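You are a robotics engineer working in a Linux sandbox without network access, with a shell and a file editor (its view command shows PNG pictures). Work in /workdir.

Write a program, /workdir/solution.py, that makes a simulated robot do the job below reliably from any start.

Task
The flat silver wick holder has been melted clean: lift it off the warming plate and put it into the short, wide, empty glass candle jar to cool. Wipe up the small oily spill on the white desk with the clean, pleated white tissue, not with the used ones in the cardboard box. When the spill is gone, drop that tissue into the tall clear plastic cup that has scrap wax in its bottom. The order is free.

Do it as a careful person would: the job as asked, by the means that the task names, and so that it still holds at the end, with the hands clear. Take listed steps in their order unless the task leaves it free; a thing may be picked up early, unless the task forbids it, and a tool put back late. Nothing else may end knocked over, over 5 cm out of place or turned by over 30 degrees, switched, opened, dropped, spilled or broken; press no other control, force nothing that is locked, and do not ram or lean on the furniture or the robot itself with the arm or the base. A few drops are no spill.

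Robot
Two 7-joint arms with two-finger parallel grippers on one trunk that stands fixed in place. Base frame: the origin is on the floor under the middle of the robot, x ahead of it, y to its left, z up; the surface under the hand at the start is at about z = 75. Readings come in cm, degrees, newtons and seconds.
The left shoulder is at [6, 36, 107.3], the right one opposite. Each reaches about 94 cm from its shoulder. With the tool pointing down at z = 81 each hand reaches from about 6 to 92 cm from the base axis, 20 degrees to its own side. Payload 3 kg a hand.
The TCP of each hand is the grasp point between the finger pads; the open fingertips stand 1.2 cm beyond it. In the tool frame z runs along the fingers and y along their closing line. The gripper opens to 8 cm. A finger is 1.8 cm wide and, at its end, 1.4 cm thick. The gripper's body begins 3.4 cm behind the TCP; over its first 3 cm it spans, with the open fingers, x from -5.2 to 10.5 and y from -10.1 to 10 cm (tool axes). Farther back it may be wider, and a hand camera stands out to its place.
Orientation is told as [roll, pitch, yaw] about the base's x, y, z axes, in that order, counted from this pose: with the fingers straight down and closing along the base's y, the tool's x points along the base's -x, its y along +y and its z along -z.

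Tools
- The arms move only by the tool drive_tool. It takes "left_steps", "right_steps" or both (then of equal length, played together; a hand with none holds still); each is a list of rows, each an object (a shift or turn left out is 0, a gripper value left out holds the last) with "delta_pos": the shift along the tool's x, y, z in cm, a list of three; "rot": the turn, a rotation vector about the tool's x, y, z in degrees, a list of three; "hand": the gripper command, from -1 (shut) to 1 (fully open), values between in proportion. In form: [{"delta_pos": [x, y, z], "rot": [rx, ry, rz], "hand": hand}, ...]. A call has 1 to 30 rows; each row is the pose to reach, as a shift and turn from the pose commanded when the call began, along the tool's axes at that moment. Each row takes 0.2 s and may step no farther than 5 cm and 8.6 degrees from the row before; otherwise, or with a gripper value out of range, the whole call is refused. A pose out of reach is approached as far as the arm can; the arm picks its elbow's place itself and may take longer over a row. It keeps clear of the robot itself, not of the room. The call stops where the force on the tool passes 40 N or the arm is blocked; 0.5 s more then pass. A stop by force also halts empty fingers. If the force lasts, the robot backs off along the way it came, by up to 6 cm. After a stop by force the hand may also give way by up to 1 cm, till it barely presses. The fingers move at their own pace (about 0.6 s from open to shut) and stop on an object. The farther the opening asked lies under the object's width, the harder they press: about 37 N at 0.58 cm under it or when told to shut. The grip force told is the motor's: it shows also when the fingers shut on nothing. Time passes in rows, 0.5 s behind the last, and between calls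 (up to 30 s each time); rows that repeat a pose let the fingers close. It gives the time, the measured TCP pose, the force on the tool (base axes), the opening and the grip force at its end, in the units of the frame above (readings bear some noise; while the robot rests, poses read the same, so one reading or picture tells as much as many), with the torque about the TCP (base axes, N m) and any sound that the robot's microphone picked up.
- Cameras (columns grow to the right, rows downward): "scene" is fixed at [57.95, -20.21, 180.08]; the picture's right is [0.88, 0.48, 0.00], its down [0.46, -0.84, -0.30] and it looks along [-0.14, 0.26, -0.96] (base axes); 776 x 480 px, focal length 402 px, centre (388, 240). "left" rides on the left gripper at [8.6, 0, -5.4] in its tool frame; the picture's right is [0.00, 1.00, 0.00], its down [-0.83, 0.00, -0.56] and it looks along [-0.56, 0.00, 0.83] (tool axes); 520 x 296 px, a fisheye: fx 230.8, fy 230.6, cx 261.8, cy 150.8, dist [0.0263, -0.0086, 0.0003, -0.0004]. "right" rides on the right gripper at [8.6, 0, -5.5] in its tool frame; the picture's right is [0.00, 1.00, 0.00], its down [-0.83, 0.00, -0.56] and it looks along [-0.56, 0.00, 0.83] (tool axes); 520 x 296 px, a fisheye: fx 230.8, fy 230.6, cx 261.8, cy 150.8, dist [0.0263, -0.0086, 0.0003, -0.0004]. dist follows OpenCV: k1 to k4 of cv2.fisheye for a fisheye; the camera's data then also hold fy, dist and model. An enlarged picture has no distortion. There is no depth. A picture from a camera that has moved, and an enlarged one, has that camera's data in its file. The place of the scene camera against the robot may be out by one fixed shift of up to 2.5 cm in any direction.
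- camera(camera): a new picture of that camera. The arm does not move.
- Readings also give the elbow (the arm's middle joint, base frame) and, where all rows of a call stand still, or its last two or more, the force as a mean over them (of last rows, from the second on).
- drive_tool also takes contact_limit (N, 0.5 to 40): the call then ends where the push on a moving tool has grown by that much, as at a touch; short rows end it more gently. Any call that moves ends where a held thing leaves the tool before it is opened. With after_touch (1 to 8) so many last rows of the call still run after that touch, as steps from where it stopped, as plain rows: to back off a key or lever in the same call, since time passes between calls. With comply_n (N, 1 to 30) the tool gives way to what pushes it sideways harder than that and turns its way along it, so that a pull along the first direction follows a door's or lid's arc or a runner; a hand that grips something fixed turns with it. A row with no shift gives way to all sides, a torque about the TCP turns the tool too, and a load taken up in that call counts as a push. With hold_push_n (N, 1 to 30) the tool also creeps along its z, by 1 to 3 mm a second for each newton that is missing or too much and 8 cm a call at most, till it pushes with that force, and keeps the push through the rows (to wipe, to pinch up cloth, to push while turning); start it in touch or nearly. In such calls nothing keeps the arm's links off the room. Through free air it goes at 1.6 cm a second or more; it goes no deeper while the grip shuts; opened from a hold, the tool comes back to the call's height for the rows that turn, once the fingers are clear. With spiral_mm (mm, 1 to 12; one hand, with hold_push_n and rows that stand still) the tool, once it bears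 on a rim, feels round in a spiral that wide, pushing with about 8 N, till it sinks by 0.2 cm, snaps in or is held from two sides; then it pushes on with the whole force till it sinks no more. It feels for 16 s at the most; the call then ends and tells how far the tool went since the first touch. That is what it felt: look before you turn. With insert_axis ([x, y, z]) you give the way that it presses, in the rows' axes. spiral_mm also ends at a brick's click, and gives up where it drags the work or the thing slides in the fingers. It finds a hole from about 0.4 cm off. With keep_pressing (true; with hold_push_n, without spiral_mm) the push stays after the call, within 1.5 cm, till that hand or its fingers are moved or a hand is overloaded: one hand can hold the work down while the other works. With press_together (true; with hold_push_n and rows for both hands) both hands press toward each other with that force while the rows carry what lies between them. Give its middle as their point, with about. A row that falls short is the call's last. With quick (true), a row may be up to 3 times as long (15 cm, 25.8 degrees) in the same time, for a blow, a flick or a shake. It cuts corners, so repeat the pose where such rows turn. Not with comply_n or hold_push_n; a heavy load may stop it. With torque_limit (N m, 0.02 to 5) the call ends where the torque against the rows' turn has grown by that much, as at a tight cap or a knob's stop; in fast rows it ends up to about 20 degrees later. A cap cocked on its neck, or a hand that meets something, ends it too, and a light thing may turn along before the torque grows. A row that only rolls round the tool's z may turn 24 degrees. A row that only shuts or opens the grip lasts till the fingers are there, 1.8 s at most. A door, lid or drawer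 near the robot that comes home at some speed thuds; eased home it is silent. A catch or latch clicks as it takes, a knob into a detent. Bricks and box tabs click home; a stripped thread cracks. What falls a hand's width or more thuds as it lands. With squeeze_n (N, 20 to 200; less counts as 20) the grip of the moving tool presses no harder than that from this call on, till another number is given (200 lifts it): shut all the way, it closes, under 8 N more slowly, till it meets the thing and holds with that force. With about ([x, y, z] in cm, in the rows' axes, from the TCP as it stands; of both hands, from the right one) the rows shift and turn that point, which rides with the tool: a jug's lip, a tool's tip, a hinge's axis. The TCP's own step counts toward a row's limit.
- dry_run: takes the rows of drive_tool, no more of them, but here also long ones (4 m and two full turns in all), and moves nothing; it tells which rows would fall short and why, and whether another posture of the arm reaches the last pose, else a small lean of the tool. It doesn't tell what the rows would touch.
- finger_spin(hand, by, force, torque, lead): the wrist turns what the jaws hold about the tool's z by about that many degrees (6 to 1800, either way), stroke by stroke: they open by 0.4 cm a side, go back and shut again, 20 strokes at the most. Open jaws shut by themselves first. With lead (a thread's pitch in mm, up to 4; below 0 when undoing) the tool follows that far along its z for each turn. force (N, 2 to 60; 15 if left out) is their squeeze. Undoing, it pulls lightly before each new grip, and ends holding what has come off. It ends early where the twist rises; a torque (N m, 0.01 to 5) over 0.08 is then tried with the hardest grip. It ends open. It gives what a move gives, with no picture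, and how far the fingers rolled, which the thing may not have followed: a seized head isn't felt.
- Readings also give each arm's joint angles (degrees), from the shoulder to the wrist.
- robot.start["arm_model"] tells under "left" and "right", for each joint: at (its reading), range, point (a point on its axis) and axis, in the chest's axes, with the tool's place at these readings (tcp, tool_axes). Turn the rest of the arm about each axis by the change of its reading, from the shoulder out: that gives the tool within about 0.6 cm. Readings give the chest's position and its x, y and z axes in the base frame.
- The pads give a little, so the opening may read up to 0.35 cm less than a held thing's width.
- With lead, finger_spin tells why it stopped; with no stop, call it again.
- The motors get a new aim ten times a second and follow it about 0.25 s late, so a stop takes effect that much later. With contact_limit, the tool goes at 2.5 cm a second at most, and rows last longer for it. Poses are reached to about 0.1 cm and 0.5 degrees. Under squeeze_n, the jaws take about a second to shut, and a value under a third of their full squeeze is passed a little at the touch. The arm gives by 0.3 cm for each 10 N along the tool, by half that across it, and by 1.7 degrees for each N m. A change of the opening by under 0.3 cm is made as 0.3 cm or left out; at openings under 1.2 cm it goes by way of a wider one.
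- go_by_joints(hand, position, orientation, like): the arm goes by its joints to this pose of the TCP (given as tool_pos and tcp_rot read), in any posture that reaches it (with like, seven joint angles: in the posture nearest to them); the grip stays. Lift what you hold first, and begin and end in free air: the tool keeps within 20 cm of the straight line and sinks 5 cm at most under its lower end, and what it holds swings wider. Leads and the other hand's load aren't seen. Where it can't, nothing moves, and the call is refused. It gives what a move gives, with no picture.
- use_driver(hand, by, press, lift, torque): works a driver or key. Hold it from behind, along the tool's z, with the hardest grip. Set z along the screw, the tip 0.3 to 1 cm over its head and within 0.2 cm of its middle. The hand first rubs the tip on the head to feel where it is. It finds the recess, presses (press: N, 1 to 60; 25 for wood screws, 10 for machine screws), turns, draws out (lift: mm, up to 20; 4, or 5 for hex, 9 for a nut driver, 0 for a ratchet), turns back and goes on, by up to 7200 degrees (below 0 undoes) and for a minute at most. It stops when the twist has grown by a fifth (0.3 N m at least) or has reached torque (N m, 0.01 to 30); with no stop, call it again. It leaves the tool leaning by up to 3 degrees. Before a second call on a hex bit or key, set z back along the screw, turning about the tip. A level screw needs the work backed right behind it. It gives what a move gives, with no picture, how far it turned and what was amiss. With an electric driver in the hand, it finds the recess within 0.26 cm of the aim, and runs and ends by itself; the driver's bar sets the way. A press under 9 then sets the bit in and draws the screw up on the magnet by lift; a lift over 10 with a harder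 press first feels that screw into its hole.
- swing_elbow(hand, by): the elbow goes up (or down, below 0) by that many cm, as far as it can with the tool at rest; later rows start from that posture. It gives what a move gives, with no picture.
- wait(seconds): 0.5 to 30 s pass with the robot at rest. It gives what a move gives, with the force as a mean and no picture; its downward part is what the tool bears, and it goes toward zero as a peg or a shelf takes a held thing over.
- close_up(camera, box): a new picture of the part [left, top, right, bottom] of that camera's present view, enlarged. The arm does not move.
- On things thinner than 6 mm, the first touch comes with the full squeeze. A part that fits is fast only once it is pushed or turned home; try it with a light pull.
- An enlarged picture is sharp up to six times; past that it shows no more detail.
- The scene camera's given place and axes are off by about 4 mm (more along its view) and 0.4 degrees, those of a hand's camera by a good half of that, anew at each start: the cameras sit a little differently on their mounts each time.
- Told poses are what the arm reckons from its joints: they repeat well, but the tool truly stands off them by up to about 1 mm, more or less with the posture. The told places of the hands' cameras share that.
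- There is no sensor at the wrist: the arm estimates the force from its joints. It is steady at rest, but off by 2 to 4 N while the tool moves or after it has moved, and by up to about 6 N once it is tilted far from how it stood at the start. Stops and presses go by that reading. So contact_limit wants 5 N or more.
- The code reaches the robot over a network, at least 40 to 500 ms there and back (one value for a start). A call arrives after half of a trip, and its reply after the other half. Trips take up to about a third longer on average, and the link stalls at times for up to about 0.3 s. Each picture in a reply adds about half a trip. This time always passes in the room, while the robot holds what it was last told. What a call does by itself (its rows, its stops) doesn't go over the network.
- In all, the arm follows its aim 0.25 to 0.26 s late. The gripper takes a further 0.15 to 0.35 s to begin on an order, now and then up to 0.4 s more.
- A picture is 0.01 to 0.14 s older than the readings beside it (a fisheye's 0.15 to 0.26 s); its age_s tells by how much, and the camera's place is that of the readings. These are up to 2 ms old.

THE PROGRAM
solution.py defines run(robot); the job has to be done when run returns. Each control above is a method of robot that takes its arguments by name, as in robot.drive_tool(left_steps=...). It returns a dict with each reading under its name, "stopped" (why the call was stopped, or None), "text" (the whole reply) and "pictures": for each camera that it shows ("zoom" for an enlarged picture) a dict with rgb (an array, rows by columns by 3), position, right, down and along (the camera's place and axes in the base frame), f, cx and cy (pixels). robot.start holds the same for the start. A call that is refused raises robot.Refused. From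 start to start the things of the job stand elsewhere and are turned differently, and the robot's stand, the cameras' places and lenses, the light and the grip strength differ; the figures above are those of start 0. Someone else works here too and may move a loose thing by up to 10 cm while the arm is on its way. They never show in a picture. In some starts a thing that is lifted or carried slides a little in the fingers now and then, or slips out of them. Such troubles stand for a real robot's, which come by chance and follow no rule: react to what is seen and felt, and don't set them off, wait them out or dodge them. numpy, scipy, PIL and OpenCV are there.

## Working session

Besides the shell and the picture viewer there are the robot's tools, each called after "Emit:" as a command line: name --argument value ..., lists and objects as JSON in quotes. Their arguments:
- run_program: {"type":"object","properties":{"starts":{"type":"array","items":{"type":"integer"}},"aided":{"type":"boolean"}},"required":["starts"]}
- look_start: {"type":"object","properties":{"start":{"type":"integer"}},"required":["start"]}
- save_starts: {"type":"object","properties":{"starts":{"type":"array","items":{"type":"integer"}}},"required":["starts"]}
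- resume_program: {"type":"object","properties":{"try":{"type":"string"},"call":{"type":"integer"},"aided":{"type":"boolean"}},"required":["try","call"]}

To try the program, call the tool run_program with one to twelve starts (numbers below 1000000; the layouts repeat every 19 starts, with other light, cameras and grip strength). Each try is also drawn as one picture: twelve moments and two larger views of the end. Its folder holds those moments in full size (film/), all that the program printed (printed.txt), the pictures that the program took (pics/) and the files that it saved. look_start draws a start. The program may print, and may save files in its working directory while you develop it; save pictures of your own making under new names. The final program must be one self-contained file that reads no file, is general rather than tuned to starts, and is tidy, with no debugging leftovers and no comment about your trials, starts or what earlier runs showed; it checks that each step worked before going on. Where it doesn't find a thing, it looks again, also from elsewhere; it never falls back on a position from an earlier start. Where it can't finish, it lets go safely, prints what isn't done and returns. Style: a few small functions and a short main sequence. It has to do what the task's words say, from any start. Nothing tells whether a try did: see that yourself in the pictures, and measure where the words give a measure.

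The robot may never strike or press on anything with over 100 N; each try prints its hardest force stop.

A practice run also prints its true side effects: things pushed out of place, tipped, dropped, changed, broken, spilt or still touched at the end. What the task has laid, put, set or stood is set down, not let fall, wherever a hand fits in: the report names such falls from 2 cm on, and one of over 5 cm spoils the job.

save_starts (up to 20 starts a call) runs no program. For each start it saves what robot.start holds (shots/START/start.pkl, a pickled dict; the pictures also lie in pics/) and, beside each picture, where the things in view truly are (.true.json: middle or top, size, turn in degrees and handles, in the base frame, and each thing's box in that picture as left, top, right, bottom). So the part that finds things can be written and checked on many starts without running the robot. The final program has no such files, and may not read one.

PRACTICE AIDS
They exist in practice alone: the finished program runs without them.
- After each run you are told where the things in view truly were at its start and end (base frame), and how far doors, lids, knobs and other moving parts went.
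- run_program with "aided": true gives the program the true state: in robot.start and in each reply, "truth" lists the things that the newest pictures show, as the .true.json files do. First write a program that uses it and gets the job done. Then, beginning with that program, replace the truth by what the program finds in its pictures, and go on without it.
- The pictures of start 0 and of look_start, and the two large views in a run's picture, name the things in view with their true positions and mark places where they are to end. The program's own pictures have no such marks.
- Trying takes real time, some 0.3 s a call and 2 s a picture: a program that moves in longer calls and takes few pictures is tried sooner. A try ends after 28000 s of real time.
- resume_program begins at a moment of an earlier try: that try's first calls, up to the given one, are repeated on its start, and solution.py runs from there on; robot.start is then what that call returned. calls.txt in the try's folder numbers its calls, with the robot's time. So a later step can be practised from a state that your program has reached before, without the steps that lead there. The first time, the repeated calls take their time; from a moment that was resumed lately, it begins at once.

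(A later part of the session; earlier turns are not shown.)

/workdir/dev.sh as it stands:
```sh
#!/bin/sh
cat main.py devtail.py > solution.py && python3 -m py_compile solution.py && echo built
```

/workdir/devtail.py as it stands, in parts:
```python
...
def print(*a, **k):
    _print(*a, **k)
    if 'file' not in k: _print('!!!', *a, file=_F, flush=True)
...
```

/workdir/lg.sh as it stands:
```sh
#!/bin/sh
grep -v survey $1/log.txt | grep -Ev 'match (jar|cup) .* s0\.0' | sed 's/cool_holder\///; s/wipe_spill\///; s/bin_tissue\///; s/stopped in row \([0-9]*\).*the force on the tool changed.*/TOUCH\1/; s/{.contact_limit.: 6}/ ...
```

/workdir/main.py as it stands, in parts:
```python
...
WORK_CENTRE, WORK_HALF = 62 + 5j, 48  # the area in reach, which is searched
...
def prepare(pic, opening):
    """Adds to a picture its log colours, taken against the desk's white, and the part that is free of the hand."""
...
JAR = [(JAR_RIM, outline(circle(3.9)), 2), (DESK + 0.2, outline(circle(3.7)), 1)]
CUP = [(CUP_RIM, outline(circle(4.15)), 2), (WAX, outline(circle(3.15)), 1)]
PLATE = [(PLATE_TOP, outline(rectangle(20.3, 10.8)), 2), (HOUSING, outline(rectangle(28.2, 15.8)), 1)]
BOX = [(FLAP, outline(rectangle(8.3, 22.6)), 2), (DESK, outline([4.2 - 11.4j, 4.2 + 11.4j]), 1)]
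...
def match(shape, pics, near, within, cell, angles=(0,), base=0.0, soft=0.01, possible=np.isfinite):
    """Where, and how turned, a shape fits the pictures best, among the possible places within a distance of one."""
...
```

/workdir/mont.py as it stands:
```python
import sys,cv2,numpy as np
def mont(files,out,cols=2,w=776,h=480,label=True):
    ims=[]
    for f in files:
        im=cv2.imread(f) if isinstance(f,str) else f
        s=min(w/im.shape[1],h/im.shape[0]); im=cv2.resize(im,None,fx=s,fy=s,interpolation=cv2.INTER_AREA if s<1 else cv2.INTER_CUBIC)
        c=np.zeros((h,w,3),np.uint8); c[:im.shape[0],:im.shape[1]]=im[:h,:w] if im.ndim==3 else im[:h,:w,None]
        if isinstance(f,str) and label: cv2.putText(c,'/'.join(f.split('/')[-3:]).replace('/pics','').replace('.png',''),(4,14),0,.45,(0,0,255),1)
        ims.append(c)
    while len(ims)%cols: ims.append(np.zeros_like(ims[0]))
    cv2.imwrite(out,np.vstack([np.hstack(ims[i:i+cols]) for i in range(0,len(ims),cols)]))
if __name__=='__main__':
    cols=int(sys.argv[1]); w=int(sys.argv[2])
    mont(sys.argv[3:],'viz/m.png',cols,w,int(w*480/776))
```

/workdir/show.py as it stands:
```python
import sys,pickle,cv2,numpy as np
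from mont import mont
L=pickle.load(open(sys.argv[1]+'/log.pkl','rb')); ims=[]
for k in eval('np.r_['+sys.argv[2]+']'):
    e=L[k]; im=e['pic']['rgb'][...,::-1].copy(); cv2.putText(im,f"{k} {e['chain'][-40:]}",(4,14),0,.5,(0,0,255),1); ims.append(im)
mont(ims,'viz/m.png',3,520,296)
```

```bash
cd /workdir && cp main.py solution.py && python3 -m py_compile solution.py && cat t21.py && ls runs/029_start2014 runs/029_start2014/film; ls runs/029_start2014/pics | tail -8
```

```text
import pickle,glob,numpy as np,cv2,sys
from main import *
from mont import mont
ims=[]
for f in sum((sorted(glob.glob(f'runs/{p}/log.pkl')) for p in sys.argv[1].split(',')),[]):
    L=pickle.load(open(f,'rb')); E=[e for e in L if 'spill_gone' in e['chain']]
    pl=complex(*L[7]['truth']['warming plate']['centre'][:2]); g=Grid(pl-21.8-38j,7,.1); col=[]
    for e in [E[0]]+E[-3:]:
        p=prepare(e['pic'],e['width']); t,s=g.view(p,DESK); a=g.blur(oil(g,t),.15); a=a-np.median(a[s])
        im=cv2.applyColorMap(np.uint8(np.clip(a/.06*200+55,0,255)*s),cv2.COLORMAP_INFERNO); col.append(im)
        cv2.putText(im,f"{a[np.abs(g.places-g.centre)<4].max():.3f}",(3,135),0,.45,(255,255,255),1)
    cv2.putText(col[0],f[9:-8],(3,12),0,.45,(255,255,255),1); ims.append(np.vstack(col))
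cv2.imwrite('viz/m.png',cv2.resize(np.hstack(ims),None,fx=1.2,fy=1.2))
runs/029_start2014:
calls.txt
film
film.png
log.pkl
log.txt
pics
printed.txt
solution.py

runs/029_start2014/film:
00_0s.png
01_17s.png
02_37s.png
03_54s.png
04_75s.png
05_92s.png
06_110s.png
07_132s.png
08_163s.png
09_196s.png
10_230s.png
11_259s.png
153_right.json
153_right.png
157_right.json
157_right.png
160_right.json
160_right.png
173_right.json
173_right.png
```

Emit:
run_program --starts '[2024,2025,2026,2027,2028,2029,2030,2031,2032,2033]'

```text
start 2024: the program ran to its end; ended at 252 s after 152 calls; force stops 0; side effects: none; picture: runs/030_start2024/film.png
truly, at the start (base frame, cm): waxy wick holder middle [62.3, 28.2, 86.6], turned 162.0 degrees; empty candle jar middle [33.7, 32.2, 79.4], turned -93.0 degrees; tissue middle [58.9, -7.7, 75.5], its own corners [[51.7, -6.7, 75.0], [57.5, -14.8, 75.2], [66.1, -8.8, 75.4], [60.1, -0.5, 75.0]], 85% lying open; plastic cup middle [81.4, -17.6, 82.5], turned -48.0 degrees; warming plate middle [64.1, 25.1, 80.6], turned -82.0 degrees; warming plate dial middle [55.2, 22.5, 79.5], turned to 0.0 degrees (shut 0.0, open 210.0); front box flap middle [87.1, 8.1, 97.4], turned to 181.1 degrees (shut 0.0, open 200.0); heat gun middle [60.0, 55.2, 77.4], turned -103.0 degrees; warming plate switch middle [66.8, 10.5, 80.6], turned to -0.0 degrees (shut 0.0, open 24.0); heat gun switch middle [60.8, 59.0, 80.3], turned to -0.0 degrees (shut 0.0, open 24.0); right box flap middle [100.5, -5.9, 100.2], turned to 136.1 degrees (shut 0.0, open 200.0)
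truly, at the end (base frame, cm): waxy wick holder middle [33.7, 32.0, 80.3], turned 109.0 degrees; empty candle jar middle [33.6, 32.6, 79.4], turned -90.0 degrees; tissue middle [82.2, -17.2, 78.7], its own corners [[80.3, -16.4, 77.5], [82.0, -19.9, 77.4], [84.1, -19.0, 81.3], [81.9, -14.8, 78.4]], 15% lying open; plastic cup middle [81.4, -17.6, 82.5], turned -48.0 degrees; heat gun switch middle [60.8, 59.0, 80.3], turned to -0.0 degrees (shut 0.0, open 24.0); heat gun middle [60.0, 55.2, 77.4], turned -103.0 degrees; heat gun cord middle [64.9, 80.1, 94.7]; warming plate dial middle [55.2, 22.5, 79.5], turned to 0.0 degrees (shut 0.0, open 210.0)
truly, parts that move: warming plate dial turns from 0 (shut) to 210 (open) degrees: 0 at the start, 0 to 0 on the way, 0 at the end; front box flap turns from 0 (shut) to 200 (open) degrees: 181.1 at the start, 181.1 to 181.1 on the way, 181.1 at the end; warming plate switch turns from 0 (shut) to 24 (open) degrees: -0 at the start, -0 to -0 on the way, -0 at the end; heat gun switch turns from 0 (shut) to 24 (open) degrees: -0 at the start, -0 to -0 on the way, -0 at the end; right box flap turns from 0 (shut) to 200 (open) degrees: 136.1 at the start, 136.1 to 136.1 on the way, 136.1 at the end; left box flap turns from 0 (shut) to 200 (open) degrees: 158.1 at the start, 158.1 to 158.1 on the way, 158.1 at the end; tare key slides from 0 (shut) to 2 (open) mm: -0 at the start, -0 to -0 on the way, -0 at the end

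start 2025: the program ran to its end; ended at 245 s after 188 calls; force stops 0; side effects: none; picture: runs/030_start2025/film.png
truly, at the start (base frame, cm): waxy wick holder middle [71.0, 15.7, 86.6], turned -58.0 degrees; empty candle jar middle [36.1, -0.3, 79.4], turned 53.0 degrees; tissue middle [63.9, -12.7, 75.5], its own corners [[56.7, -11.7, 75.0], [62.5, -19.8, 75.2], [71.1, -13.8, 75.4], [65.1, -5.5, 75.0]], 85% lying open; plastic cup middle [88.5, -28.3, 82.5], turned -123.0 degrees; warming plate dial middle [60.2, 17.5, 79.5], turned to 0.0 degrees (shut 0.0, open 210.0); warming plate middle [69.1, 20.1, 80.6], turned -82.0 degrees; warming plate switch middle [71.8, 5.6, 80.6], turned to -0.0 degrees (shut 0.0, open 24.0)
truly, at the end (base frame, cm): waxy wick holder middle [36.5, -0.1, 80.2], turned -63.0 degrees; empty candle jar middle [36.2, 0.1, 79.4], turned 55.0 degrees; tissue middle [87.8, -28.5, 78.4], its own corners [[87.1, -26.3, 77.5], [85.9, -27.1, 78.4], [89.0, -25.4, 78.6], [88.7, -28.7, 78.4]], 15% lying open; plastic cup middle [88.5, -28.3, 82.5], turned -123.0 degrees; heat gun cord middle [69.8, 75.1, 94.7]; heat gun middle [65.0, 50.2, 77.4], turned -103.0 degrees
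truly, parts that move: warming plate dial turns from 0 (shut) to 210 (open) degrees: 0 at the start, 0 to 0 on the way, 0 at the end; warming plate switch turns from 0 (shut) to 24 (open) degrees: -0 at the start, -0 to -0 on the way, -0 at the end; front box flap turns from 0 (shut) to 200 (open) degrees: 181.1 at the start, 181.1 to 181.1 on the way, 181.1 at the end; heat gun switch turns from 0 (shut) to 24 (open) degrees: -0 at the start, -0 to -0 on the way, -0 at the end; right box flap turns from 0 (shut) to 200 (open) degrees: 136.1 at the start, 136.1 to 136.1 on the way, 136.1 at the end; left box flap turns from 0 (shut) to 200 (open) degrees: 158.1 at the start, 158.1 to 158.1 on the way, 158.1 at the end; tare key slides from 0 (shut) to 2 (open) mm: -0 at the start, -0 to -0 on the way, -0 at the end

start 2026: the program ran to its end; ended at 281 s after 173 calls; force stops 0; side effects: none; picture: runs/030_start2026/film.png
truly, at the start (base frame, cm): waxy wick holder middle [68.7, 26.9, 86.6], turned 8.0 degrees; empty candle jar middle [38.3, -5.0, 79.4], turned -48.0 degrees; tissue middle [63.9, -12.7, 75.5], its own corners [[56.7, -11.7, 75.0], [62.5, -19.8, 75.2], [71.1, -13.8, 75.4], [65.1, -5.5, 75.0]], 85% lying open; plastic cup middle [88.7, -25.7, 82.5], turned -110.0 degrees; warming plate middle [69.1, 20.1, 80.6], turned -82.0 degrees; warming plate dial middle [60.2, 17.5, 79.5], turned to 0.0 degrees (shut 0.0, open 210.0); front box flap middle [92.1, 3.1, 97.4], turned to 181.1 degrees (shut 0.0, open 200.0); used tissue middle [97.8, 2.9, 95.9], its own corners [[95.9, 3.3, 98.5], [96.5, 1.3, 97.9], [101.2, -0.5, 94.3], [97.9, 7.5, 95.4]], 90% lying open; left box flap middle [104.4, 19.0, 98.8], turned to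 158.1 degrees (shut 0.0, open 200.0)
truly, at the end (base frame, cm): waxy wick holder middle [38.5, -4.9, 80.3], turned 10.0 degrees; empty candle jar middle [37.9, -5.0, 79.4], turned -49.0 degrees; tissue middle [88.6, -25.7, 78.5], its own corners [[87.7, -22.9, 79.3], [91.5, -26.5, 79.6], [88.3, -28.7, 80.4], [87.3, -23.9, 77.9]], 18% lying open; plastic cup middle [88.7, -25.7, 82.5], turned -110.0 degrees; heat gun switch middle [65.8, 54.1, 80.3], turned to -0.0 degrees (shut 0.0, open 24.0); heat gun cord middle [69.8, 75.1, 94.7]; heat gun middle [65.0, 50.2, 77.4], turned -103.0 degrees
truly, parts that move: warming plate dial turns from 0 (shut) to 210 (open) degrees: 0 at the start, 0 to 0 on the way, 0 at the end; front box flap turns from 0 (shut) to 200 (open) degrees: 181.1 at the start, 181.1 to 181.1 on the way, 181.1 at the end; left box flap turns from 0 (shut) to 200 (open) degrees: 158.1 at the start, 158.1 to 158.1 on the way, 158.1 at the end; warming plate switch turns from 0 (shut) to 24 (open) degrees: -0 at the start, -0 to -0 on the way, -0 at the end; heat gun switch turns from 0 (shut) to 24 (open) degrees: -0 at the start, -0 to -0 on the way, -0 at the end; right box flap turns from 0 (shut) to 200 (open) degrees: 136.1 at the start, 136.1 to 136.1 on the way, 136.1 at the end

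start 2027: the program ran to its end; ended at 329 s after 241 calls; force stops 0; side effects: none; picture: runs/030_start2027/film.png
truly, at the start (base frame, cm): waxy wick holder middle [69.4, 15.1, 86.6], turned 155.0 degrees; empty candle jar middle [42.1, 2.5, 79.4], turned 55.0 degrees; tissue middle [63.9, -12.7, 75.5], its own corners [[56.7, -11.7, 75.0], [62.5, -19.8, 75.2], [71.1, -13.8, 75.4], [65.1, -5.5, 75.0]], 85% lying open; plastic cup middle [80.8, -24.9, 82.5], turned -16.0 degrees; warming plate dial middle [60.2, 17.5, 79.5], turned to 0.0 degrees (shut 0.0, open 210.0); warming plate switch middle [71.8, 5.5, 80.6], turned to -0.0 degrees (shut 0.0, open 24.0); warming plate middle [69.1, 20.1, 80.6], turned -82.0 degrees; front box flap middle [92.1, 3.1, 97.4], turned to 181.1 degrees (shut 0.0, open 200.0)
truly, at the end (base frame, cm): waxy wick holder middle [42.3, 2.3, 80.3], turned 150.0 degrees; empty candle jar middle [41.9, 2.6, 79.4], turned 55.0 degrees; tissue middle [62.8, -12.7, 75.3], its own corners [[57.8, -11.0, 75.0], [63.5, -16.9, 75.0], [67.3, -12.2, 75.0], [63.1, -9.2, 75.0]], 38% lying open; plastic cup middle [80.8, -24.9, 82.5], turned -16.0 degrees; heat gun switch middle [65.8, 54.0, 80.3], turned to -0.0 degrees (shut 0.0, open 24.0); heat gun cord middle [69.9, 75.1, 94.7]; heat gun middle [65.0, 50.2, 77.4], turned -103.0 degrees
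truly, parts that move: warming plate dial turns from 0 (shut) to 210 (open) degrees: 0 at the start, 0 to 0 on the way, 0 at the end; warming plate switch turns from 0 (shut) to 24 (open) degrees: -0 at the start, -0 to -0 on the way, -0 at the end; front box flap turns from 0 (shut) to 200 (open) degrees: 181.1 at the start, 181.1 to 181.1 on the way, 181.1 at the end; heat gun switch turns from 0 (shut) to 24 (open) degrees: -0 at the start, -0 to -0 on the way, -0 at the end; right box flap turns from 0 (shut) to 200 (open) degrees: 136.1 at the start, 136.1 to 136.1 on the way, 136.1 at the end; left box flap turns from 0 (shut) to 200 (open) degrees: 158.1 at the start, 158.1 to 158.1 on the way, 158.1 at the end; tare key slides from 0 (shut) to 2 (open) mm: -0 at the start, -0 to -0 on the way, -0 at the end
Looking again: the wick holder had to be slid into the open
Looking again: the wick holder had to be slid into the open
Looking again: the right hand has no clear way
Looking again: the right hand has no clear way
Looking again: the right hand has no clear way
Looking again: the right hand has no clear way
Looking again: the right hand has no clear way
Looking again: the right hand has no clear way
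Looking again: the right hand has no clear way
Looking again: the right hand has no clear way
Looking again: the right hand has no clear way
Looking again: the right hand has no clear way
Looking again: the right hand has no clear way
Not done: the tissue is not in the cup

start 2028: the program ran to its end; ended at 251 s after 147 calls; force stops 0; side effects: none; picture: runs/030_start2028/film.png
truly, at the start (base frame, cm): waxy wick holder middle [67.8, 23.2, 86.6], turned -167.0 degrees; empty candle jar middle [49.1, 30.0, 79.4], turned 28.0 degrees; tissue middle [63.9, -12.7, 75.5], its own corners [[56.7, -11.7, 75.0], [62.5, -19.8, 75.2], [71.1, -13.8, 75.4], [65.1, -5.5, 75.0]], 85% lying open; plastic cup middle [77.3, -16.9, 82.5], turned -178.0 degrees; warming plate middle [69.1, 20.1, 80.6], turned -82.0 degrees; warming plate dial middle [60.2, 17.5, 79.5], turned to 0.0 degrees (shut 0.0, open 210.0); warming plate switch middle [71.8, 5.6, 80.6], turned to -0.0 degrees (shut 0.0, open 24.0); front box flap middle [92.1, 3.1, 97.4], turned to 181.1 degrees (shut 0.0, open 200.0)
truly, at the end (base frame, cm): waxy wick holder middle [49.4, 30.1, 80.3], turned -166.0 degrees; empty candle jar middle [48.8, 30.1, 79.4], turned 28.0 degrees; tissue middle [76.1, -16.7, 78.8], its own corners [[75.0, -14.9, 81.1], [76.7, -19.8, 79.0], [78.4, -17.4, 77.4], [75.6, -14.5, 79.2]], 14% lying open; plastic cup middle [77.3, -16.9, 82.5], turned -177.0 degrees; heat gun switch middle [65.8, 54.1, 80.3], turned to -0.0 degrees (shut 0.0, open 24.0); heat gun cord middle [69.8, 75.1, 94.7]; heat gun middle [65.0, 50.2, 77.4], turned -103.0 degrees
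truly, parts that move: warming plate dial turns from 0 (shut) to 210 (open) degrees: 0 at the start, 0 to 0 on the way, 0 at the end; warming plate switch turns from 0 (shut) to 24 (open) degrees: -0 at the start, -0 to -0 on the way, -0 at the end; front box flap turns from 0 (shut) to 200 (open) degrees: 181.1 at the start, 181.1 to 181.1 on the way, 181.1 at the end; heat gun switch turns from 0 (shut) to 24 (open) degrees: -0 at the start, -0 to -0 on the way, -0 at the end; left box flap turns from 0 (shut) to 200 (open) degrees: 158.1 at the start, 158.1 to 158.1 on the way, 158.1 at the end; right box flap turns from 0 (shut) to 200 (open) degrees: 136.1 at the start, 136.1 to 136.1 on the way, 136.1 at the end

start 2029: the program ran to its end; ended at 306 s after 164 calls; force stops 0; side effects: none; picture: runs/030_start2029/film.png
truly, at the start (base frame, cm): waxy wick holder middle [62.3, 17.9, 86.6], turned 71.0 degrees; empty candle jar middle [41.6, 24.4, 79.4], turned -45.0 degrees; tissue middle [58.9, -12.7, 75.5], its own corners [[51.7, -11.7, 75.0], [57.5, -19.8, 75.2], [66.1, -13.8, 75.4], [60.1, -5.5, 75.0]], 85% lying open; plastic cup middle [78.1, -20.8, 82.5], turned 107.0 degrees; front box flap middle [87.1, 3.1, 97.4], turned to 181.1 degrees (shut 0.0, open 200.0); warming plate middle [64.1, 20.1, 80.6], turned -82.0 degrees; warming plate dial middle [55.2, 17.5, 79.5], turned to 0.0 degrees (shut 0.0, open 210.0); warming plate switch middle [66.8, 5.6, 80.6], turned to -0.0 degrees (shut 0.0, open 24.0); used tissue middle [92.8, 2.9, 95.9], its own corners [[90.9, 3.3, 98.5], [91.5, 1.3, 97.9], [96.2, -0.5, 94.3], [92.9, 7.5, 95.4]], 90% lying open; left box flap middle [99.4, 19.0, 98.8], turned to 158.1 degrees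 (shut 0.0, open 200.0)
truly, at the end (base frame, cm): waxy wick holder middle [41.6, 24.1, 80.3], turned 105.0 degrees; empty candle jar middle [41.3, 24.6, 79.4], turned -44.0 degrees; tissue middle [79.4, -22.8, 84.8], its own corners [[78.9, -21.2, 79.4], [79.3, -23.9, 83.5], [78.6, -23.6, 88.0], [79.9, -23.5, 82.7]], 10% lying open; plastic cup middle [78.1, -20.8, 82.5], turned 107.0 degrees; heat gun switch middle [60.8, 54.1, 80.3], turned to -0.0 degrees (shut 0.0, open 24.0); heat gun cord middle [64.8, 75.1, 94.7]; heat gun middle [60.0, 50.2, 77.4], turned -103.0 degrees
truly, parts that move: front box flap turns from 0 (shut) to 200 (open) degrees: 181.1 at the start, 181.1 to 181.1 on the way, 181.1 at the end; warming plate dial turns from 0 (shut) to 210 (open) degrees: 0 at the start, 0 to 0 on the way, 0 at the end; warming plate switch turns from 0 (shut) to 24 (open) degrees: -0 at the start, -0 to -0 on the way, -0 at the end; left box flap turns from 0 (shut) to 200 (open) degrees: 158.1 at the start, 158.1 to 158.1 on the way, 158.1 at the end; heat gun switch turns from 0 (shut) to 24 (open) degrees: -0 at the start, -0 to -0 on the way, -0 at the end; tare key slides from 0 (shut) to 2 (open) mm: -0 at the start, -0 to -0 on the way, -0 at the end; right box flap turns from 0 (shut) to 200 (open) degrees: 136.1 at the start, 136.1 to 136.1 on the way, 136.1 at the end
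Looking again: the wick holder is no longer where it was

start 2030: the program ran to its end; ended at 280 s after 146 calls; force stops 0; side effects: none; picture: runs/030_start2030/film.png
truly, at the start (base frame, cm): waxy wick holder middle [64.9, 15.2, 86.6], turned -149.0 degrees; empty candle jar middle [46.3, 14.5, 79.4], turned -81.0 degrees; tissue middle [58.9, -12.7, 75.5], its own corners [[51.7, -11.7, 75.0], [57.5, -19.8, 75.2], [66.1, -13.8, 75.4], [60.1, -5.5, 75.0]], 85% lying open; plastic cup middle [78.8, -29.2, 82.5], turned 150.0 degrees; warming plate middle [64.1, 20.1, 80.6], turned -82.0 degrees; warming plate dial middle [55.2, 17.5, 79.5], turned to 0.0 degrees (shut 0.0, open 210.0); front box flap middle [87.1, 3.1, 97.4], turned to 181.1 degrees (shut 0.0, open 200.0); warming plate switch middle [66.8, 5.6, 80.6], turned to -0.0 degrees (shut 0.0, open 24.0)
truly, at the end (base frame, cm): waxy wick holder middle [46.7, 14.5, 80.3], turned -46.0 degrees; empty candle jar middle [46.3, 14.8, 79.4], turned -81.0 degrees; tissue middle [78.7, -30.0, 78.4], its own corners [[75.9, -29.0, 77.9], [77.4, -31.7, 79.0], [80.7, -31.5, 80.2], [78.8, -32.0, 77.4]], 14% lying open; plastic cup middle [78.8, -29.2, 82.5], turned 150.0 degrees; heat gun switch middle [60.8, 54.1, 80.3], turned to -0.0 degrees (shut 0.0, open 24.0); heat gun cord middle [64.8, 75.1, 94.7]; heat gun middle [60.0, 50.2, 77.4], turned -103.0 degrees
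truly, parts that move: warming plate dial turns from 0 (shut) to 210 (open) degrees: 0 at the start, 0 to 0 on the way, 0 at the end; front box flap turns from 0 (shut) to 200 (open) degrees: 181.1 at the start, 181.1 to 181.1 on the way, 181.1 at the end; warming plate switch turns from 0 (shut) to 24 (open) degrees: -0 at the start, -0 to -0 on the way, -0 at the end; heat gun switch turns from 0 (shut) to 24 (open) degrees: -0 at the start, -0 to -0 on the way, -0 at the end; left box flap turns from 0 (shut) to 200 (open) degrees: 158.1 at the start, 158.1 to 158.1 on the way, 158.1 at the end; right box flap turns from 0 (shut) to 200 (open) degrees: 136.1 at the start, 136.1 to 136.1 on the way, 136.1 at the end; tare key slides from 0 (shut) to 2 (open) mm: -0 at the start, -0 to -0 on the way, -0 at the end

start 2031: the program ran to its end; ended at 324 s after 166 calls; force stops 0; side effects: none; picture: runs/030_start2031/film.png
truly, at the start (base frame, cm): waxy wick holder middle [69.8, 23.3, 86.6], turned -122.0 degrees; empty candle jar middle [37.6, 2.3, 79.4], turned 99.0 degrees; tissue middle [63.9, -12.7, 75.5], its own corners [[56.7, -11.7, 75.0], [62.5, -19.8, 75.2], [71.1, -13.8, 75.4], [65.1, -5.5, 75.0]], 85% lying open; plastic cup middle [77.1, -10.4, 82.5], turned 142.0 degrees; warming plate dial middle [60.2, 17.5, 79.5], turned to 0.0 degrees (shut 0.0, open 210.0); warming plate middle [69.1, 20.1, 80.6], turned -82.0 degrees
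truly, at the end (base frame, cm): waxy wick holder middle [37.4, 2.1, 80.3], turned -119.0 degrees; empty candle jar middle [37.6, 2.7, 79.4], turned 99.0 degrees; tissue middle [76.2, -10.4, 78.6], its own corners [[75.5, -7.9, 80.1], [76.6, -13.3, 78.8], [77.2, -13.0, 77.8], [76.0, -8.5, 77.6]], 16% lying open; plastic cup middle [77.1, -10.4, 82.5], turned 142.0 degrees; heat gun switch middle [65.8, 54.0, 80.3], turned to -0.0 degrees (shut 0.0, open 24.0); heat gun cord middle [69.9, 75.1, 94.7]; heat gun middle [65.0, 50.2, 77.4], turned -103.0 degrees
truly, parts that move: warming plate dial turns from 0 (shut) to 210 (open) degrees: 0 at the start, 0 to 0 on the way, 0 at the end; warming plate switch turns from 0 (shut) to 24 (open) degrees: -0 at the start, -0 to -0 on the way, -0 at the end; front box flap turns from 0 (shut) to 200 (open) degrees: 181.1 at the start, 181.1 to 181.1 on the way, 181.1 at the end; heat gun switch turns from 0 (shut) to 24 (open) degrees: -0 at the start, -0 to -0 on the way, -0 at the end; left box flap turns from 0 (shut) to 200 (open) degrees: 158.1 at the start, 158.1 to 158.1 on the way, 158.1 at the end; tare key slides from 0 (shut) to 2 (open) mm: -0 at the start, -0 to -0 on the way, -0 at the end; right box flap turns from 0 (shut) to 200 (open) degrees: 136.1 at the start, 136.1 to 136.1 on the way, 136.1 at the end
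Looking again: the wick holder is no longer where it was

start 2032: the program ran to its end; ended at 274 s after 143 calls; force stops 0; side effects: none; picture: runs/030_start2032/film.png
truly, at the start (base frame, cm): waxy wick holder middle [66.8, 17.7, 86.6], turned -80.0 degrees; empty candle jar middle [45.9, 27.3, 79.4], turned 45.0 degrees; tissue middle [58.9, -12.7, 75.5], its own corners [[51.7, -11.7, 75.0], [57.5, -19.8, 75.2], [66.1, -13.8, 75.4], [60.1, -5.5, 75.0]], 85% lying open; plastic cup middle [71.8, -17.4, 82.5], turned -26.0 degrees; warming plate middle [64.1, 20.1, 80.6], turned -82.0 degrees; warming plate dial middle [55.2, 17.5, 79.5], turned to 0.0 degrees (shut 0.0, open 210.0); front box flap middle [87.1, 3.1, 97.4], turned to 181.1 degrees (shut 0.0, open 200.0)
truly, at the end (base frame, cm): waxy wick holder middle [46.0, 27.0, 80.3], turned -45.0 degrees; empty candle jar middle [45.6, 27.4, 79.4], turned 45.0 degrees; tissue middle [71.9, -17.4, 78.7], its own corners [[69.0, -18.1, 78.9], [70.3, -19.3, 77.4], [73.8, -19.5, 78.2], [72.0, -15.3, 77.6]], 17% lying open; plastic cup middle [71.8, -17.4, 82.5], turned -26.0 degrees; heat gun switch middle [60.8, 54.0, 80.3], turned to -0.0 degrees (shut 0.0, open 24.0); heat gun cord middle [64.9, 75.1, 94.7]; heat gun middle [60.0, 50.2, 77.4], turned -103.0 degrees
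truly, parts that move: warming plate dial turns from 0 (shut) to 210 (open) degrees: 0 at the start, 0 to 0 on the way, 0 at the end; front box flap turns from 0 (shut) to 200 (open) degrees: 181.1 at the start, 181.1 to 181.1 on the way, 181.1 at the end; warming plate switch turns from 0 (shut) to 24 (open) degrees: -0 at the start, -0 to -0 on the way, -0 at the end; heat gun switch turns from 0 (shut) to 24 (open) degrees: -0 at the start, -0 to -0 on the way, -0 at the end; left box flap turns from 0 (shut) to 200 (open) degrees: 158.1 at the start, 158.1 to 158.1 on the way, 158.1 at the end; right box flap turns from 0 (shut) to 200 (open) degrees: 136.1 at the start, 136.1 to 136.1 on the way, 136.1 at the end; tare key slides from 0 (shut) to 2 (open) mm: -0 at the start, -0 to -0 on the way, -0 at the end

start 2033: the program ran to its end; ended at 283 s after 143 calls; force stops 0; side effects: none; picture: runs/030_start2033/film.png
truly, at the start (base frame, cm): waxy wick holder middle [68.7, 14.8, 86.5], turned -87.0 degrees; empty candle jar middle [37.4, 27.8, 79.4], turned 67.0 degrees; tissue middle [63.9, -12.7, 75.5], its own corners [[56.7, -11.7, 75.0], [62.5, -19.8, 75.2], [71.1, -13.8, 75.4], [65.1, -5.5, 75.0]], 85% lying open; plastic cup middle [63.8, -26.2, 82.5], turned -7.0 degrees; warming plate middle [69.1, 20.1, 80.6], turned -82.0 degrees; warming plate dial middle [60.2, 17.5, 79.5], turned to 0.0 degrees (shut 0.0, open 210.0); front box flap middle [92.1, 3.1, 97.4], turned to 181.1 degrees (shut 0.0, open 200.0); used tissue middle [97.8, 2.9, 95.9], its own corners [[95.9, 3.3, 98.5], [96.5, 1.3, 97.9], [101.2, -0.5, 94.3], [97.9, 7.4, 95.4]], 90% lying open; left box flap middle [104.4, 19.0, 98.8], turned to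 158.1 degrees (shut 0.0, open 200.0)
truly, at the end (base frame, cm): waxy wick holder middle [37.3, 27.3, 80.3], turned -88.0 degrees; empty candle jar middle [37.4, 27.9, 79.4], turned 67.0 degrees; tissue middle [65.1, -27.1, 78.8], its own corners [[64.9, -27.6, 77.4], [62.8, -28.6, 78.3], [64.8, -29.0, 80.4], [66.1, -26.0, 80.9]], 11% lying open; plastic cup middle [63.8, -26.2, 82.5], turned -7.0 degrees; heat gun switch middle [65.8, 54.0, 80.3], turned to -0.0 degrees (shut 0.0, open 24.0); heat gun cord middle [69.9, 75.1, 94.7]; heat gun middle [65.0, 50.2, 77.4], turned -103.0 degrees
truly, parts that move: warming plate dial turns from 0 (shut) to 210 (open) degrees: 0 at the start, 0 to 0 on the way, 0 at the end; front box flap turns from 0 (shut) to 200 (open) degrees: 181.1 at the start, 181.1 to 181.1 on the way, 181.1 at the end; left box flap turns from 0 (shut) to 200 (open) degrees: 158.1 at the start, 158.1 to 158.1 on the way, 158.1 at the end; warming plate switch turns from 0 (shut) to 24 (open) degrees: -0 at the start, -0 to -0 on the way, -0 at the end; heat gun switch turns from 0 (shut) to 24 (open) degrees: -0 at the start, -0 to -0 on the way, -0 at the end; right box flap turns from 0 (shut) to 200 (open) degrees: 136.1 at the start, 136.1 to 136.1 on the way, 136.1 at the end; tare key slides from 0 (shut) to 2 (open) mm: -0 at the start, -0 to -0 on the way, -0 at the end
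```

```bash
cd /workdir && ./dev.sh
```

```text
built
```

Emit:
run_program --starts '[2027]' --aided true

```text
start 2027: the program ran to its end; ended at 264 s after 195 calls; force stops 0; side effects: none; picture: runs/031_start2027/film.png
truly, at the start (base frame, cm): waxy wick holder middle [69.4, 15.1, 86.6], turned 155.0 degrees; empty candle jar middle [42.1, 2.5, 79.4], turned 55.0 degrees; tissue middle [63.9, -12.7, 75.5], its own corners [[56.7, -11.7, 75.0], [62.5, -19.8, 75.2], [71.1, -13.8, 75.4], [65.1, -5.5, 75.0]], 85% lying open; plastic cup middle [80.8, -24.9, 82.5], turned -16.0 degrees; warming plate dial middle [60.2, 17.5, 79.5], turned to 0.0 degrees (shut 0.0, open 210.0); warming plate switch middle [71.8, 5.5, 80.6], turned to -0.0 degrees (shut 0.0, open 24.0); warming plate middle [69.1, 20.1, 80.6], turned -82.0 degrees; front box flap middle [92.1, 3.1, 97.4], turned to 181.1 degrees (shut 0.0, open 200.0)
truly, at the end (base frame, cm): waxy wick holder middle [42.5, 2.2, 80.0], turned 152.0 degrees; empty candle jar middle [42.3, 2.3, 79.4], turned 54.0 degrees; tissue middle [63.2, -12.7, 75.6], its own corners [[59.1, -10.9, 75.0], [63.2, -17.3, 75.0], [67.2, -12.5, 75.0], [63.4, -9.6, 75.0]], 35% lying open; plastic cup middle [80.8, -24.9, 82.5], turned -16.0 degrees; heat gun switch middle [65.8, 54.0, 80.3], turned to -0.0 degrees (shut 0.0, open 24.0); heat gun cord middle [69.9, 75.1, 94.7]; heat gun middle [65.0, 50.2, 77.4], turned -103.0 degrees
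truly, parts that move: warming plate dial turns from 0 (shut) to 210 (open) degrees: 0 at the start, 0 to 0 on the way, 0 at the end; warming plate switch turns from 0 (shut) to 24 (open) degrees: -0 at the start, -0 to -0 on the way, -0 at the end; front box flap turns from 0 (shut) to 200 (open) degrees: 181.1 at the start, 181.1 to 181.1 on the way, 181.1 at the end; heat gun switch turns from 0 (shut) to 24 (open) degrees: -0 at the start, -0 to -0 on the way, -0 at the end; right box flap turns from 0 (shut) to 200 (open) degrees: 136.1 at the start, 136.1 to 136.1 on the way, 136.1 at the end; left box flap turns from 0 (shut) to 200 (open) degrees: 158.1 at the start, 158.1 to 158.1 on the way, 158.1 at the end; tare key slides from 0 (shut) to 2 (open) mm: -0 at the start, -0 to -0 on the way, -0 at the end
Looking again: the right hand has no clear way
Looking again: the right hand has no clear way
Looking again: the right hand has no clear way
Looking again: the right hand has no clear way
Looking again: the right hand has no clear way
Looking again: the right hand has no clear way
Looking again: the right hand has no clear way
Looking again: the right hand has no clear way
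Looking again: the right hand has no clear way
Looking again: the right hand has no clear way
Looking again: the right hand has no clear way
Not done: the tissue is not in the cup
```

```bash
cd /workdir && head -22 runs/031_start2027/log.txt | grep -v survey; grep 'dry:' runs/031_start2027/log.txt | cut -c1-230 | head -20;  W=170 ./lg.sh runs/031_start2027 | grep -v 'dry:' | tail -30
```

```text
    match plate (68.8,20.6) a99 s0.59 z0.0 err 0.6
    match box (75.2,-30.2) a-90 s0.57 z0.0 err 37.3
    match jar (42.0,2.5) a0 s0.40 z0.0 err 0.1
    match cup (81.0,-25.0) a0 s0.61 z0.0 err 0.2
    find_tissue tissue (64.0,-11.8) a37 s0.49 z75.0 err 1.0
    find_spill  (47.3,-17.5) a0 s0.15 z75.0 
31 achieve/place_holder/pick_holder/seek/look/choose dry: left hand would fall short: row 3, 4 (row 3: the arm is stretched; short by 3.0 cm and 0.0 degrees; another posture of the arm rea
32 achieve/place_holder/pick_holder/seek/look/choose dry: left hand would fall short: row 3 (row 3: the arm is stretched; short by 0.7 cm and 0.0 degrees; another posture of the arm reache
33 achieve/place_holder/pick_holder/seek/look/choose dry: left hand would fall short: row 3 (row 3: the arm is stretched; short by 1.0 cm and 0.0 degrees; another posture of the arm reache
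38 achieve/place_holder/pick_holder/choose dry: left hand would fall short: row 3, 4 (row 3: the arm is stretched; short by 5.6 cm and 0.0 degrees; another posture of the arm rea
!!! Looking again: the right hand has no clear way
175 239s achieve/tissue_in_cup/seek/look/travel right 1 [80.55, -17.54, 100.88] [ 0 12 90] w 0.24 7.3 F [ 0 -1 -1] q 47 -15 84 -70 
177 picture 31 achieve/tissue_in_cup/seek/look
 match jar (40.8,3.3) a0 s0.41 err 1.8
 match cup (80.5,-24.8) a0 s0.54 err 0.3
 match cup (80.6,-24.8) a0 s0.55 err 0.2
 tissue_on_rim None 
!!! Looking again: the right hand has no clear way
181 242s achieve/tissue_in_cup/seek/look/travel right 1 [80.54, -17.54, 100.9] [ 0 12 90] w 0.24 7.1 F [ 0 0 -1] q 49 -15 82 -70 
183 picture 32 achieve/tissue_in_cup/seek/look
 match jar (40.8,3.3) a0 s0.42 err 1.8
 match cup (80.4,-24.8) a0 s0.54 err 0.4
 match cup (80.6,-24.9) a0 s0.56 err 0.2
 tissue_on_rim None 
!!! Looking again: the right hand has no clear way
187 245s achieve/tissue_in_cup/seek/look/travel right 1 [80.63, -17.58, 100.94] [ 0 12 90] w 0.24 7.1 F [-1 -1 -1] q 46 -15 85 -70 
189 picture 33 achieve/tissue_in_cup/seek/look
 match jar (40.8,3.3) a0 s0.41 err 1.8
 match cup (81.0,-24.7) a0 s0.52 err 0.3
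 match cup (80.6,-24.9) a0 s0.54 err 0.2
 tissue_on_rim None 
190 247s achieve/withdraw/travel left 1 [44.99, 47.93, 114.98] [0 0 0] w 2.43 0.0 F [-1 -2 0] q 132 -29 80 9 
 moved tissue [80.5, -17.5, 100.0] -> [63.9, -13.5, 81.5]
191 251s achieve/withdraw/travel right 16 [63.8, -13.78, 82.33] [ 0 0 40] w 0.24 7.4 F [ 0 -1 0] q 111 -3 35 -16 
 moved tissue [63.9, -13.5, 81.5] -> [63.8, -13.4, 75.7]
192 256s achieve/withdraw right 22 CL [63.77, -13.66, 76.34] [ 0 0 40] w 0.24 6.5 F [0 0 0] q 109 -4 30 -16 TOUCH22
 moved tissue [63.8, -13.4, 75.7] -> [63.2, -12.7, 75.5]
194 259s achieve/withdraw right 1 [63.73, -13.71, 76.36] [ 0 0 40] w 5.01 0.1 F [ 0 -1 0] q 109 -4 30 -15 
195 264s achieve/withdraw/travel right 17 [44.83, -48.03, 114.92] [0 0 0] w 5.01 0.0 F [-1 1 0] q 134 -5 72 -12 
!!! Not done: the tissue is not in the cup
```

```bash
cd /workdir && python3 show.py runs/031_start2027 '0:8'; grep -h 'match box' runs/0[123]*/log.txt | awk '{print $4,$5,$NF}' | sort -k2 | awk '{printf "%s %s %s; ", $1,$2,$3}' | cut -c1-2500; echo; grep -h 'match plate' runs/0[123]*/log.txt | awk '{print $5,$NF}' | sort | awk '{printf "%s %s; ", $1,$2}' | cut -c1-400; cat ev.py; python3 -c "
import pickle; S=pickle.load(open('surveys.pkl','rb')); print(type(S),len(S)); x=S[0] if isinstance(S,list) else next(iter(S.items())); print([type(a) for a in x])"
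```

```text
a3 s0.57 0.5; a3 s0.57 0.5; a3 s0.57 0.7; a-90 s0.57 37.3; a3 s0.58 0.3; a3 s0.58 0.4; a3 s0.58 0.5; a3 s0.58 0.7; a3 s0.59 0.1; a3 s0.59 0.1; a3 s0.59 0.1; a3 s0.59 0.1; a3 s0.59 0.3; a3 s0.59 0.3; a3 s0.59 0.3; a3 s0.59 0.3; a3 s0.59 0.3; a3 s0.59 0.3; a3 s0.59 0.3; a3 s0.59 0.3; a3 s0.59 0.4; a3 s0.59 0.4; a3 s0.59 0.4; a3 s0.60 0.3; a3 s0.60 0.3; a3 s0.61 0.3; a3 s0.62 0.3; a3 s0.64 1.4; a3 s0.65 0.1; a3 s0.65 0.3; a3 s0.65 0.4; a3 s0.65 0.4; a0 s0.66 0.3; a0 s0.66 0.3; a3 s0.66 0.7; a3 s0.67 0.1; a3 s0.67 0.1; a3 s0.67 0.1; a3 s0.67 0.3; a3 s0.67 0.3; a3 s0.67 0.4; a3 s0.67 0.6; a3 s0.67 0.7; a3 s0.68 0.1; a0 s0.68 0.3; a3 s0.68 0.4; a3 s0.68 0.4; a3 s0.68 0.4; a3 s0.68 0.6; a3 s0.68 0.6; a3 s0.68 0.6; a3 s0.69 0.1; a3 s0.69 0.1; a3 s0.69 0.1; a3 s0.69 0.3; a3 s0.69 0.3; a3 s0.69 0.3; a3 s0.69 0.3; a3 s0.69 0.3; a3 s0.69 0.3; a3 s0.69 0.3; a3 s0.69 0.3; a3 s0.69 0.3; a3 s0.69 0.3; a3 s0.69 0.4; a0 s0.69 0.7; a0 s0.69 0.7; a3 s0.70 0.1; a3 s0.70 0.1; a3 s0.70 0.1; a3 s0.70 0.1; a3 s0.70 0.1; a3 s0.70 0.3; a3 s0.70 0.3; a3 s0.70 0.3; a3 s0.70 0.4; a3 s0.70 0.5; a3 s0.71 0.3; a3 s0.71 0.3; a3 s0.71 0.4; a3 s0.72 0.5; 

s0.51 1.1; s0.52 0.5; s0.52 0.5; s0.52 0.9; s0.52 0.9; s0.52 0.9; s0.55 0.5; s0.55 0.5; s0.55 0.5; s0.55 0.7; s0.55 0.9; s0.55 0.9; s0.55 1.0; s0.56 0.5; s0.56 0.5; s0.56 0.7; s0.57 0.5; s0.57 0.9; s0.57 0.9; s0.58 0.5; s0.58 0.5; s0.58 0.5; s0.58 0.5; s0.58 0.9; s0.58 0.9; s0.58 0.9; s0.58 1.0; s0.58 1.0; s0.59 0.5; s0.59 0.5; s0.59 0.6; s0.59 0.6; s0.59 0.6; s0.59 0.6; s0.59 0.7; s0.59 0.9; s0.5
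"""offline check of the finders on logged pictures"""
import pickle,glob,numpy as np,cv2,sys,time
from multiprocessing import Pool
from main import *
cv2.setNumThreads(1)
def tr(T,n):
    t=T.get(n); return complex(*t['centre'][:2]) if t else np.nan
def one(f):
    L=pickle.load(open(f,'rb')); out=[]; room=None; k=0
    while k<len(L):
        e=L[k]; T=e['truth']
        if 'survey' in e['chain']:
            t0=time.time(); pics=[prepare(x['pic'],x['width']) for x in L[k:k+8]]; k+=8; T=L[k-1]['truth']
            if len(out)>1 and not ALL: continue
            room=Room(pics,None)
            o=' '.join(f"{n[:3]} {getattr(room,n).score:.2f}/{abs(getattr(room,n).place-tr(T,m)):.1f}" for n,m in (('plate','warming plate'),('box','front box flap'),('jar','empty candle jar'),('cup','plastic cup'),('tissue','tissue')))
            t=room.tissue.place; r2=find_tissue([without(p,[xyz(circle(9,t),75)]) for p in pics],WORK_CENTRE,WORK_HALF,room,True); o+=f" 2nd {r2.score:.2f}"
            out.append(f"\n{f[5:-8]} {o} spill {room.spill.score:.2f} {room.spill.place-room.plate.place:.0f} |"); continue
        k+=1
        if 'pick_tissue' in e['chain'] and T.get('tissue') and T['tissue']['centre'][2]<77:
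            r=find_tissue([prepare(e['pic'],e['width'])],tr(T,'tissue')+2,13,room); out.append(f"T{r.score:.2f}/{abs(r.place-tr(T,'tissue')):.1f}/{r.angle:.0f}")
        if 'spill_gone' in e['chain']:
            if not any(x.startswith('O') for x in out): near=room.spill.place
            try: c=oily_cells(prepare(e['pic'],e['width']),near,room); out.append(f"O{len(c)}")
            except Trouble: out.append('Ohid')
    return ' '.join(out)
ALL=len(sys.argv)>2
if __name__=='__main__':
    fs=sum((sorted(glob.glob(f'runs/{p}/log.pkl')) for p in sys.argv[1].split(',')),[])
    with Pool(2) as p:
        for o in p.imap(one,fs): print(o,end='',flush=True)
<class 'list'> 18
[<class 'str'>, <class 'str'>, <class 'str'>, <class 'str'>]
```

View /workdir/viz/m.png

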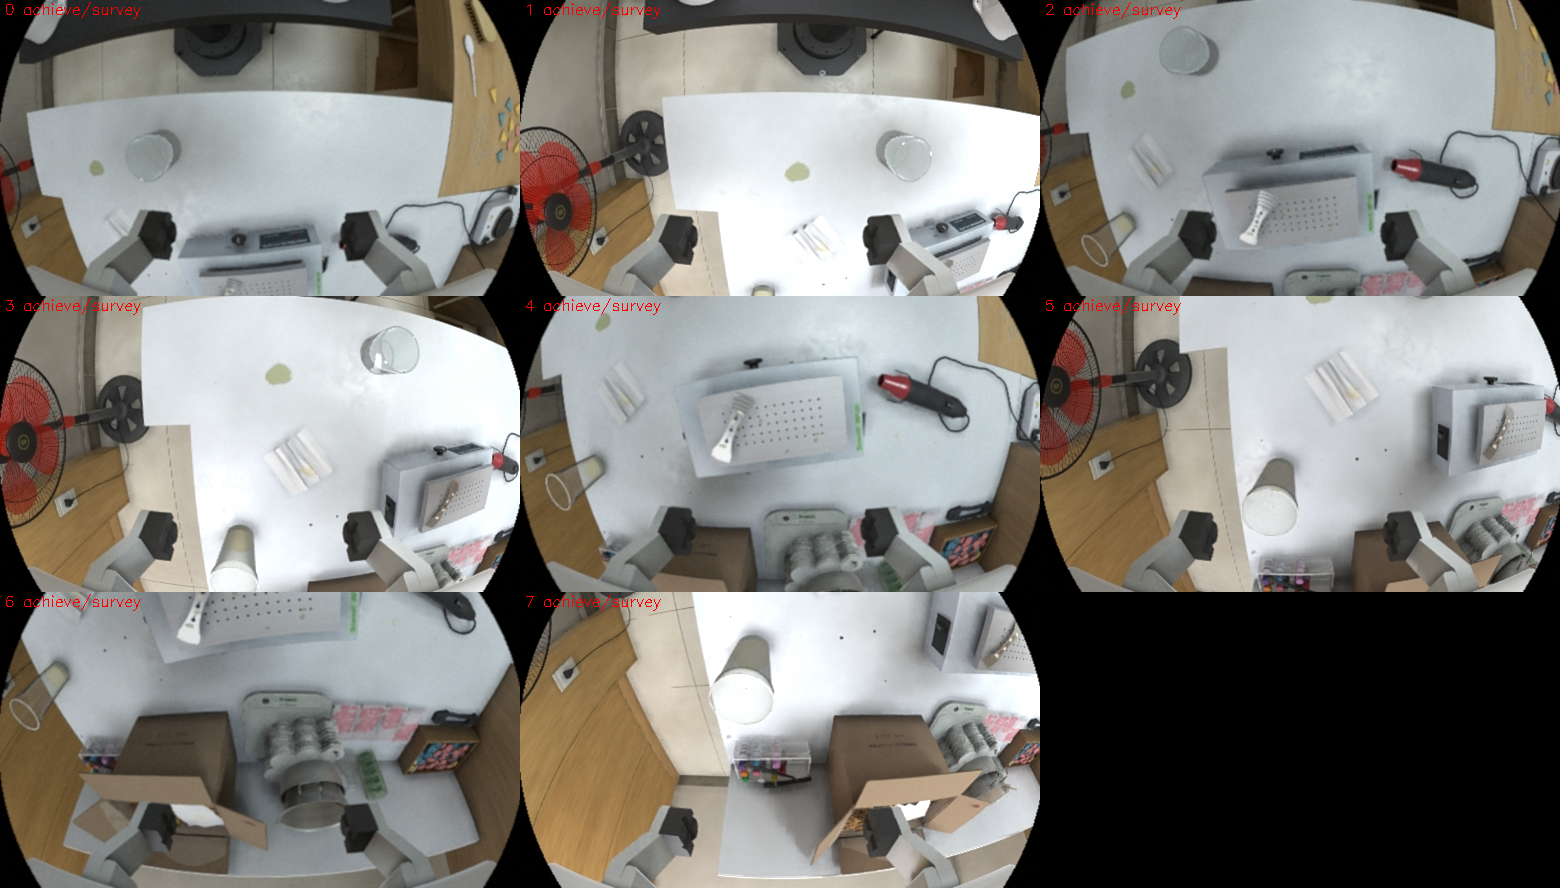

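```bash
cd /workdir && nproc && cat > t35.py <<'E'
import pickle,glob,numpy as np,cv2,sys,os
from multiprocessing import Pool
from main import *
cv2.setNumThreads(1)
if not os.path.exists('surv2.pkl'):
    out=[]; seen=set()
    for f in sorted(glob.glob('runs/0[123]*/log.pkl'))[::-1]:
        L=pickle.load(open(f,'rb'))
        if not L or not isinstance(L[0],dict) or len(L)<8 or 'survey' not in L[7]['chain']: continue
        st=f.split('start')[1].split('/')[0]
        if st in seen or 'front box flap' not in L[7]['truth']: continue
        seen.add(st); out.append((f[5:-8],[(x['pic'],x['width']) for x in L[:8]],L[7]['truth'],[x['pos'] for x in L[:8]]))
    pickle.dump(out,open('surv2.pkl','wb'))
S=pickle.load(open('surv2.pkl','rb'))
def tr(T,n): return complex(*T[n]['centre'][:2])
def one(i):
    name,P,T,pos=S[i]; pics=[prepare(*p) for p in P]; o=[]
    for shape,n,cell,ang in ((PLATE,'warming plate',.4,range(0,180,3)),(BOX,'front box flap',.4,range(-90,90,3)),(JAR,'empty candle jar',.25,(0,)),(CUP,'plastic cup',.25,(0,))):
        t=tr(T,n)
        a=match(shape,pics,t,3,cell,ang); b=match(shape,pics,WORK_CENTRE,WORK_HALF,cell,ang,possible=lambda p:np.abs(p-t)>6)
        o.append((a.score,b.score,b.place-tr(T,'warming plate'),b.angle))
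    return name,o
if __name__=='__main__':
    with Pool(os.cpu_count()) as p: R=p.map(one,range(len(S)))
    print(len(R))
    for k,n in enumerate(('plate','box','jar','cup')):
        a=np.array([o[k][:2] for _,o in R]); print(n,'true',a[:,0].min().round(2),a[:,0].max().round(2),'false',a[:,1].min().round(2),a[:,1].max().round(2))
        for name,o in sorted(R,key=lambda r:r[1][k][0]-r[1][k][1])[:4]: print('   ',name,f'{o[k][0]:.2f} {o[k][1]:.2f} at plate+{o[k][2]:.0f} a{o[k][3]}')
E
time python3 t35.py
```

```text
2
37
plate true 0.51 0.64 false 0.29 0.44
    029_start2014 0.59 0.44 at plate+-42-26j a90
    031_start2027 0.59 0.43 at plate+-43-26j a90
    025_start6 0.58 0.42 at plate+-42-26j a90
    025_start0 0.59 0.42 at plate+-43-26j a90
box true 0.56 0.72 false 0.42 0.58
    031_start2027 0.57 0.57 at plate+6-50j a-90
    029_start2014 0.56 0.55 at plate+6-50j a-90
    024_start9 0.59 0.58 at plate+6-51j a-90
    022_start7 0.58 0.57 at plate+11-50j a-90
jar true 0.39 0.64 false 0.25 0.35
    021_start1019 0.40 0.33 at plate+28-46j a0
    025_start8 0.42 0.33 at plate+2-47j a0
    029_start2022 0.39 0.29 at plate+2-48j a0
    029_start2020 0.40 0.30 at plate+-2+33j a0
cup true 0.39 0.63 false 0.22 0.31
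    027_start4 0.39 0.24 at plate+-27+6j a0
    022_start7 0.46 0.25 at plate+18+19j a0
    025_start0 0.56 0.31 at plate+-17-59j a0
    029_start2021 0.50 0.24 at plate+18+20j a0
real	1m45.020s
user	2m58.546s
sys	0m9.021s
```

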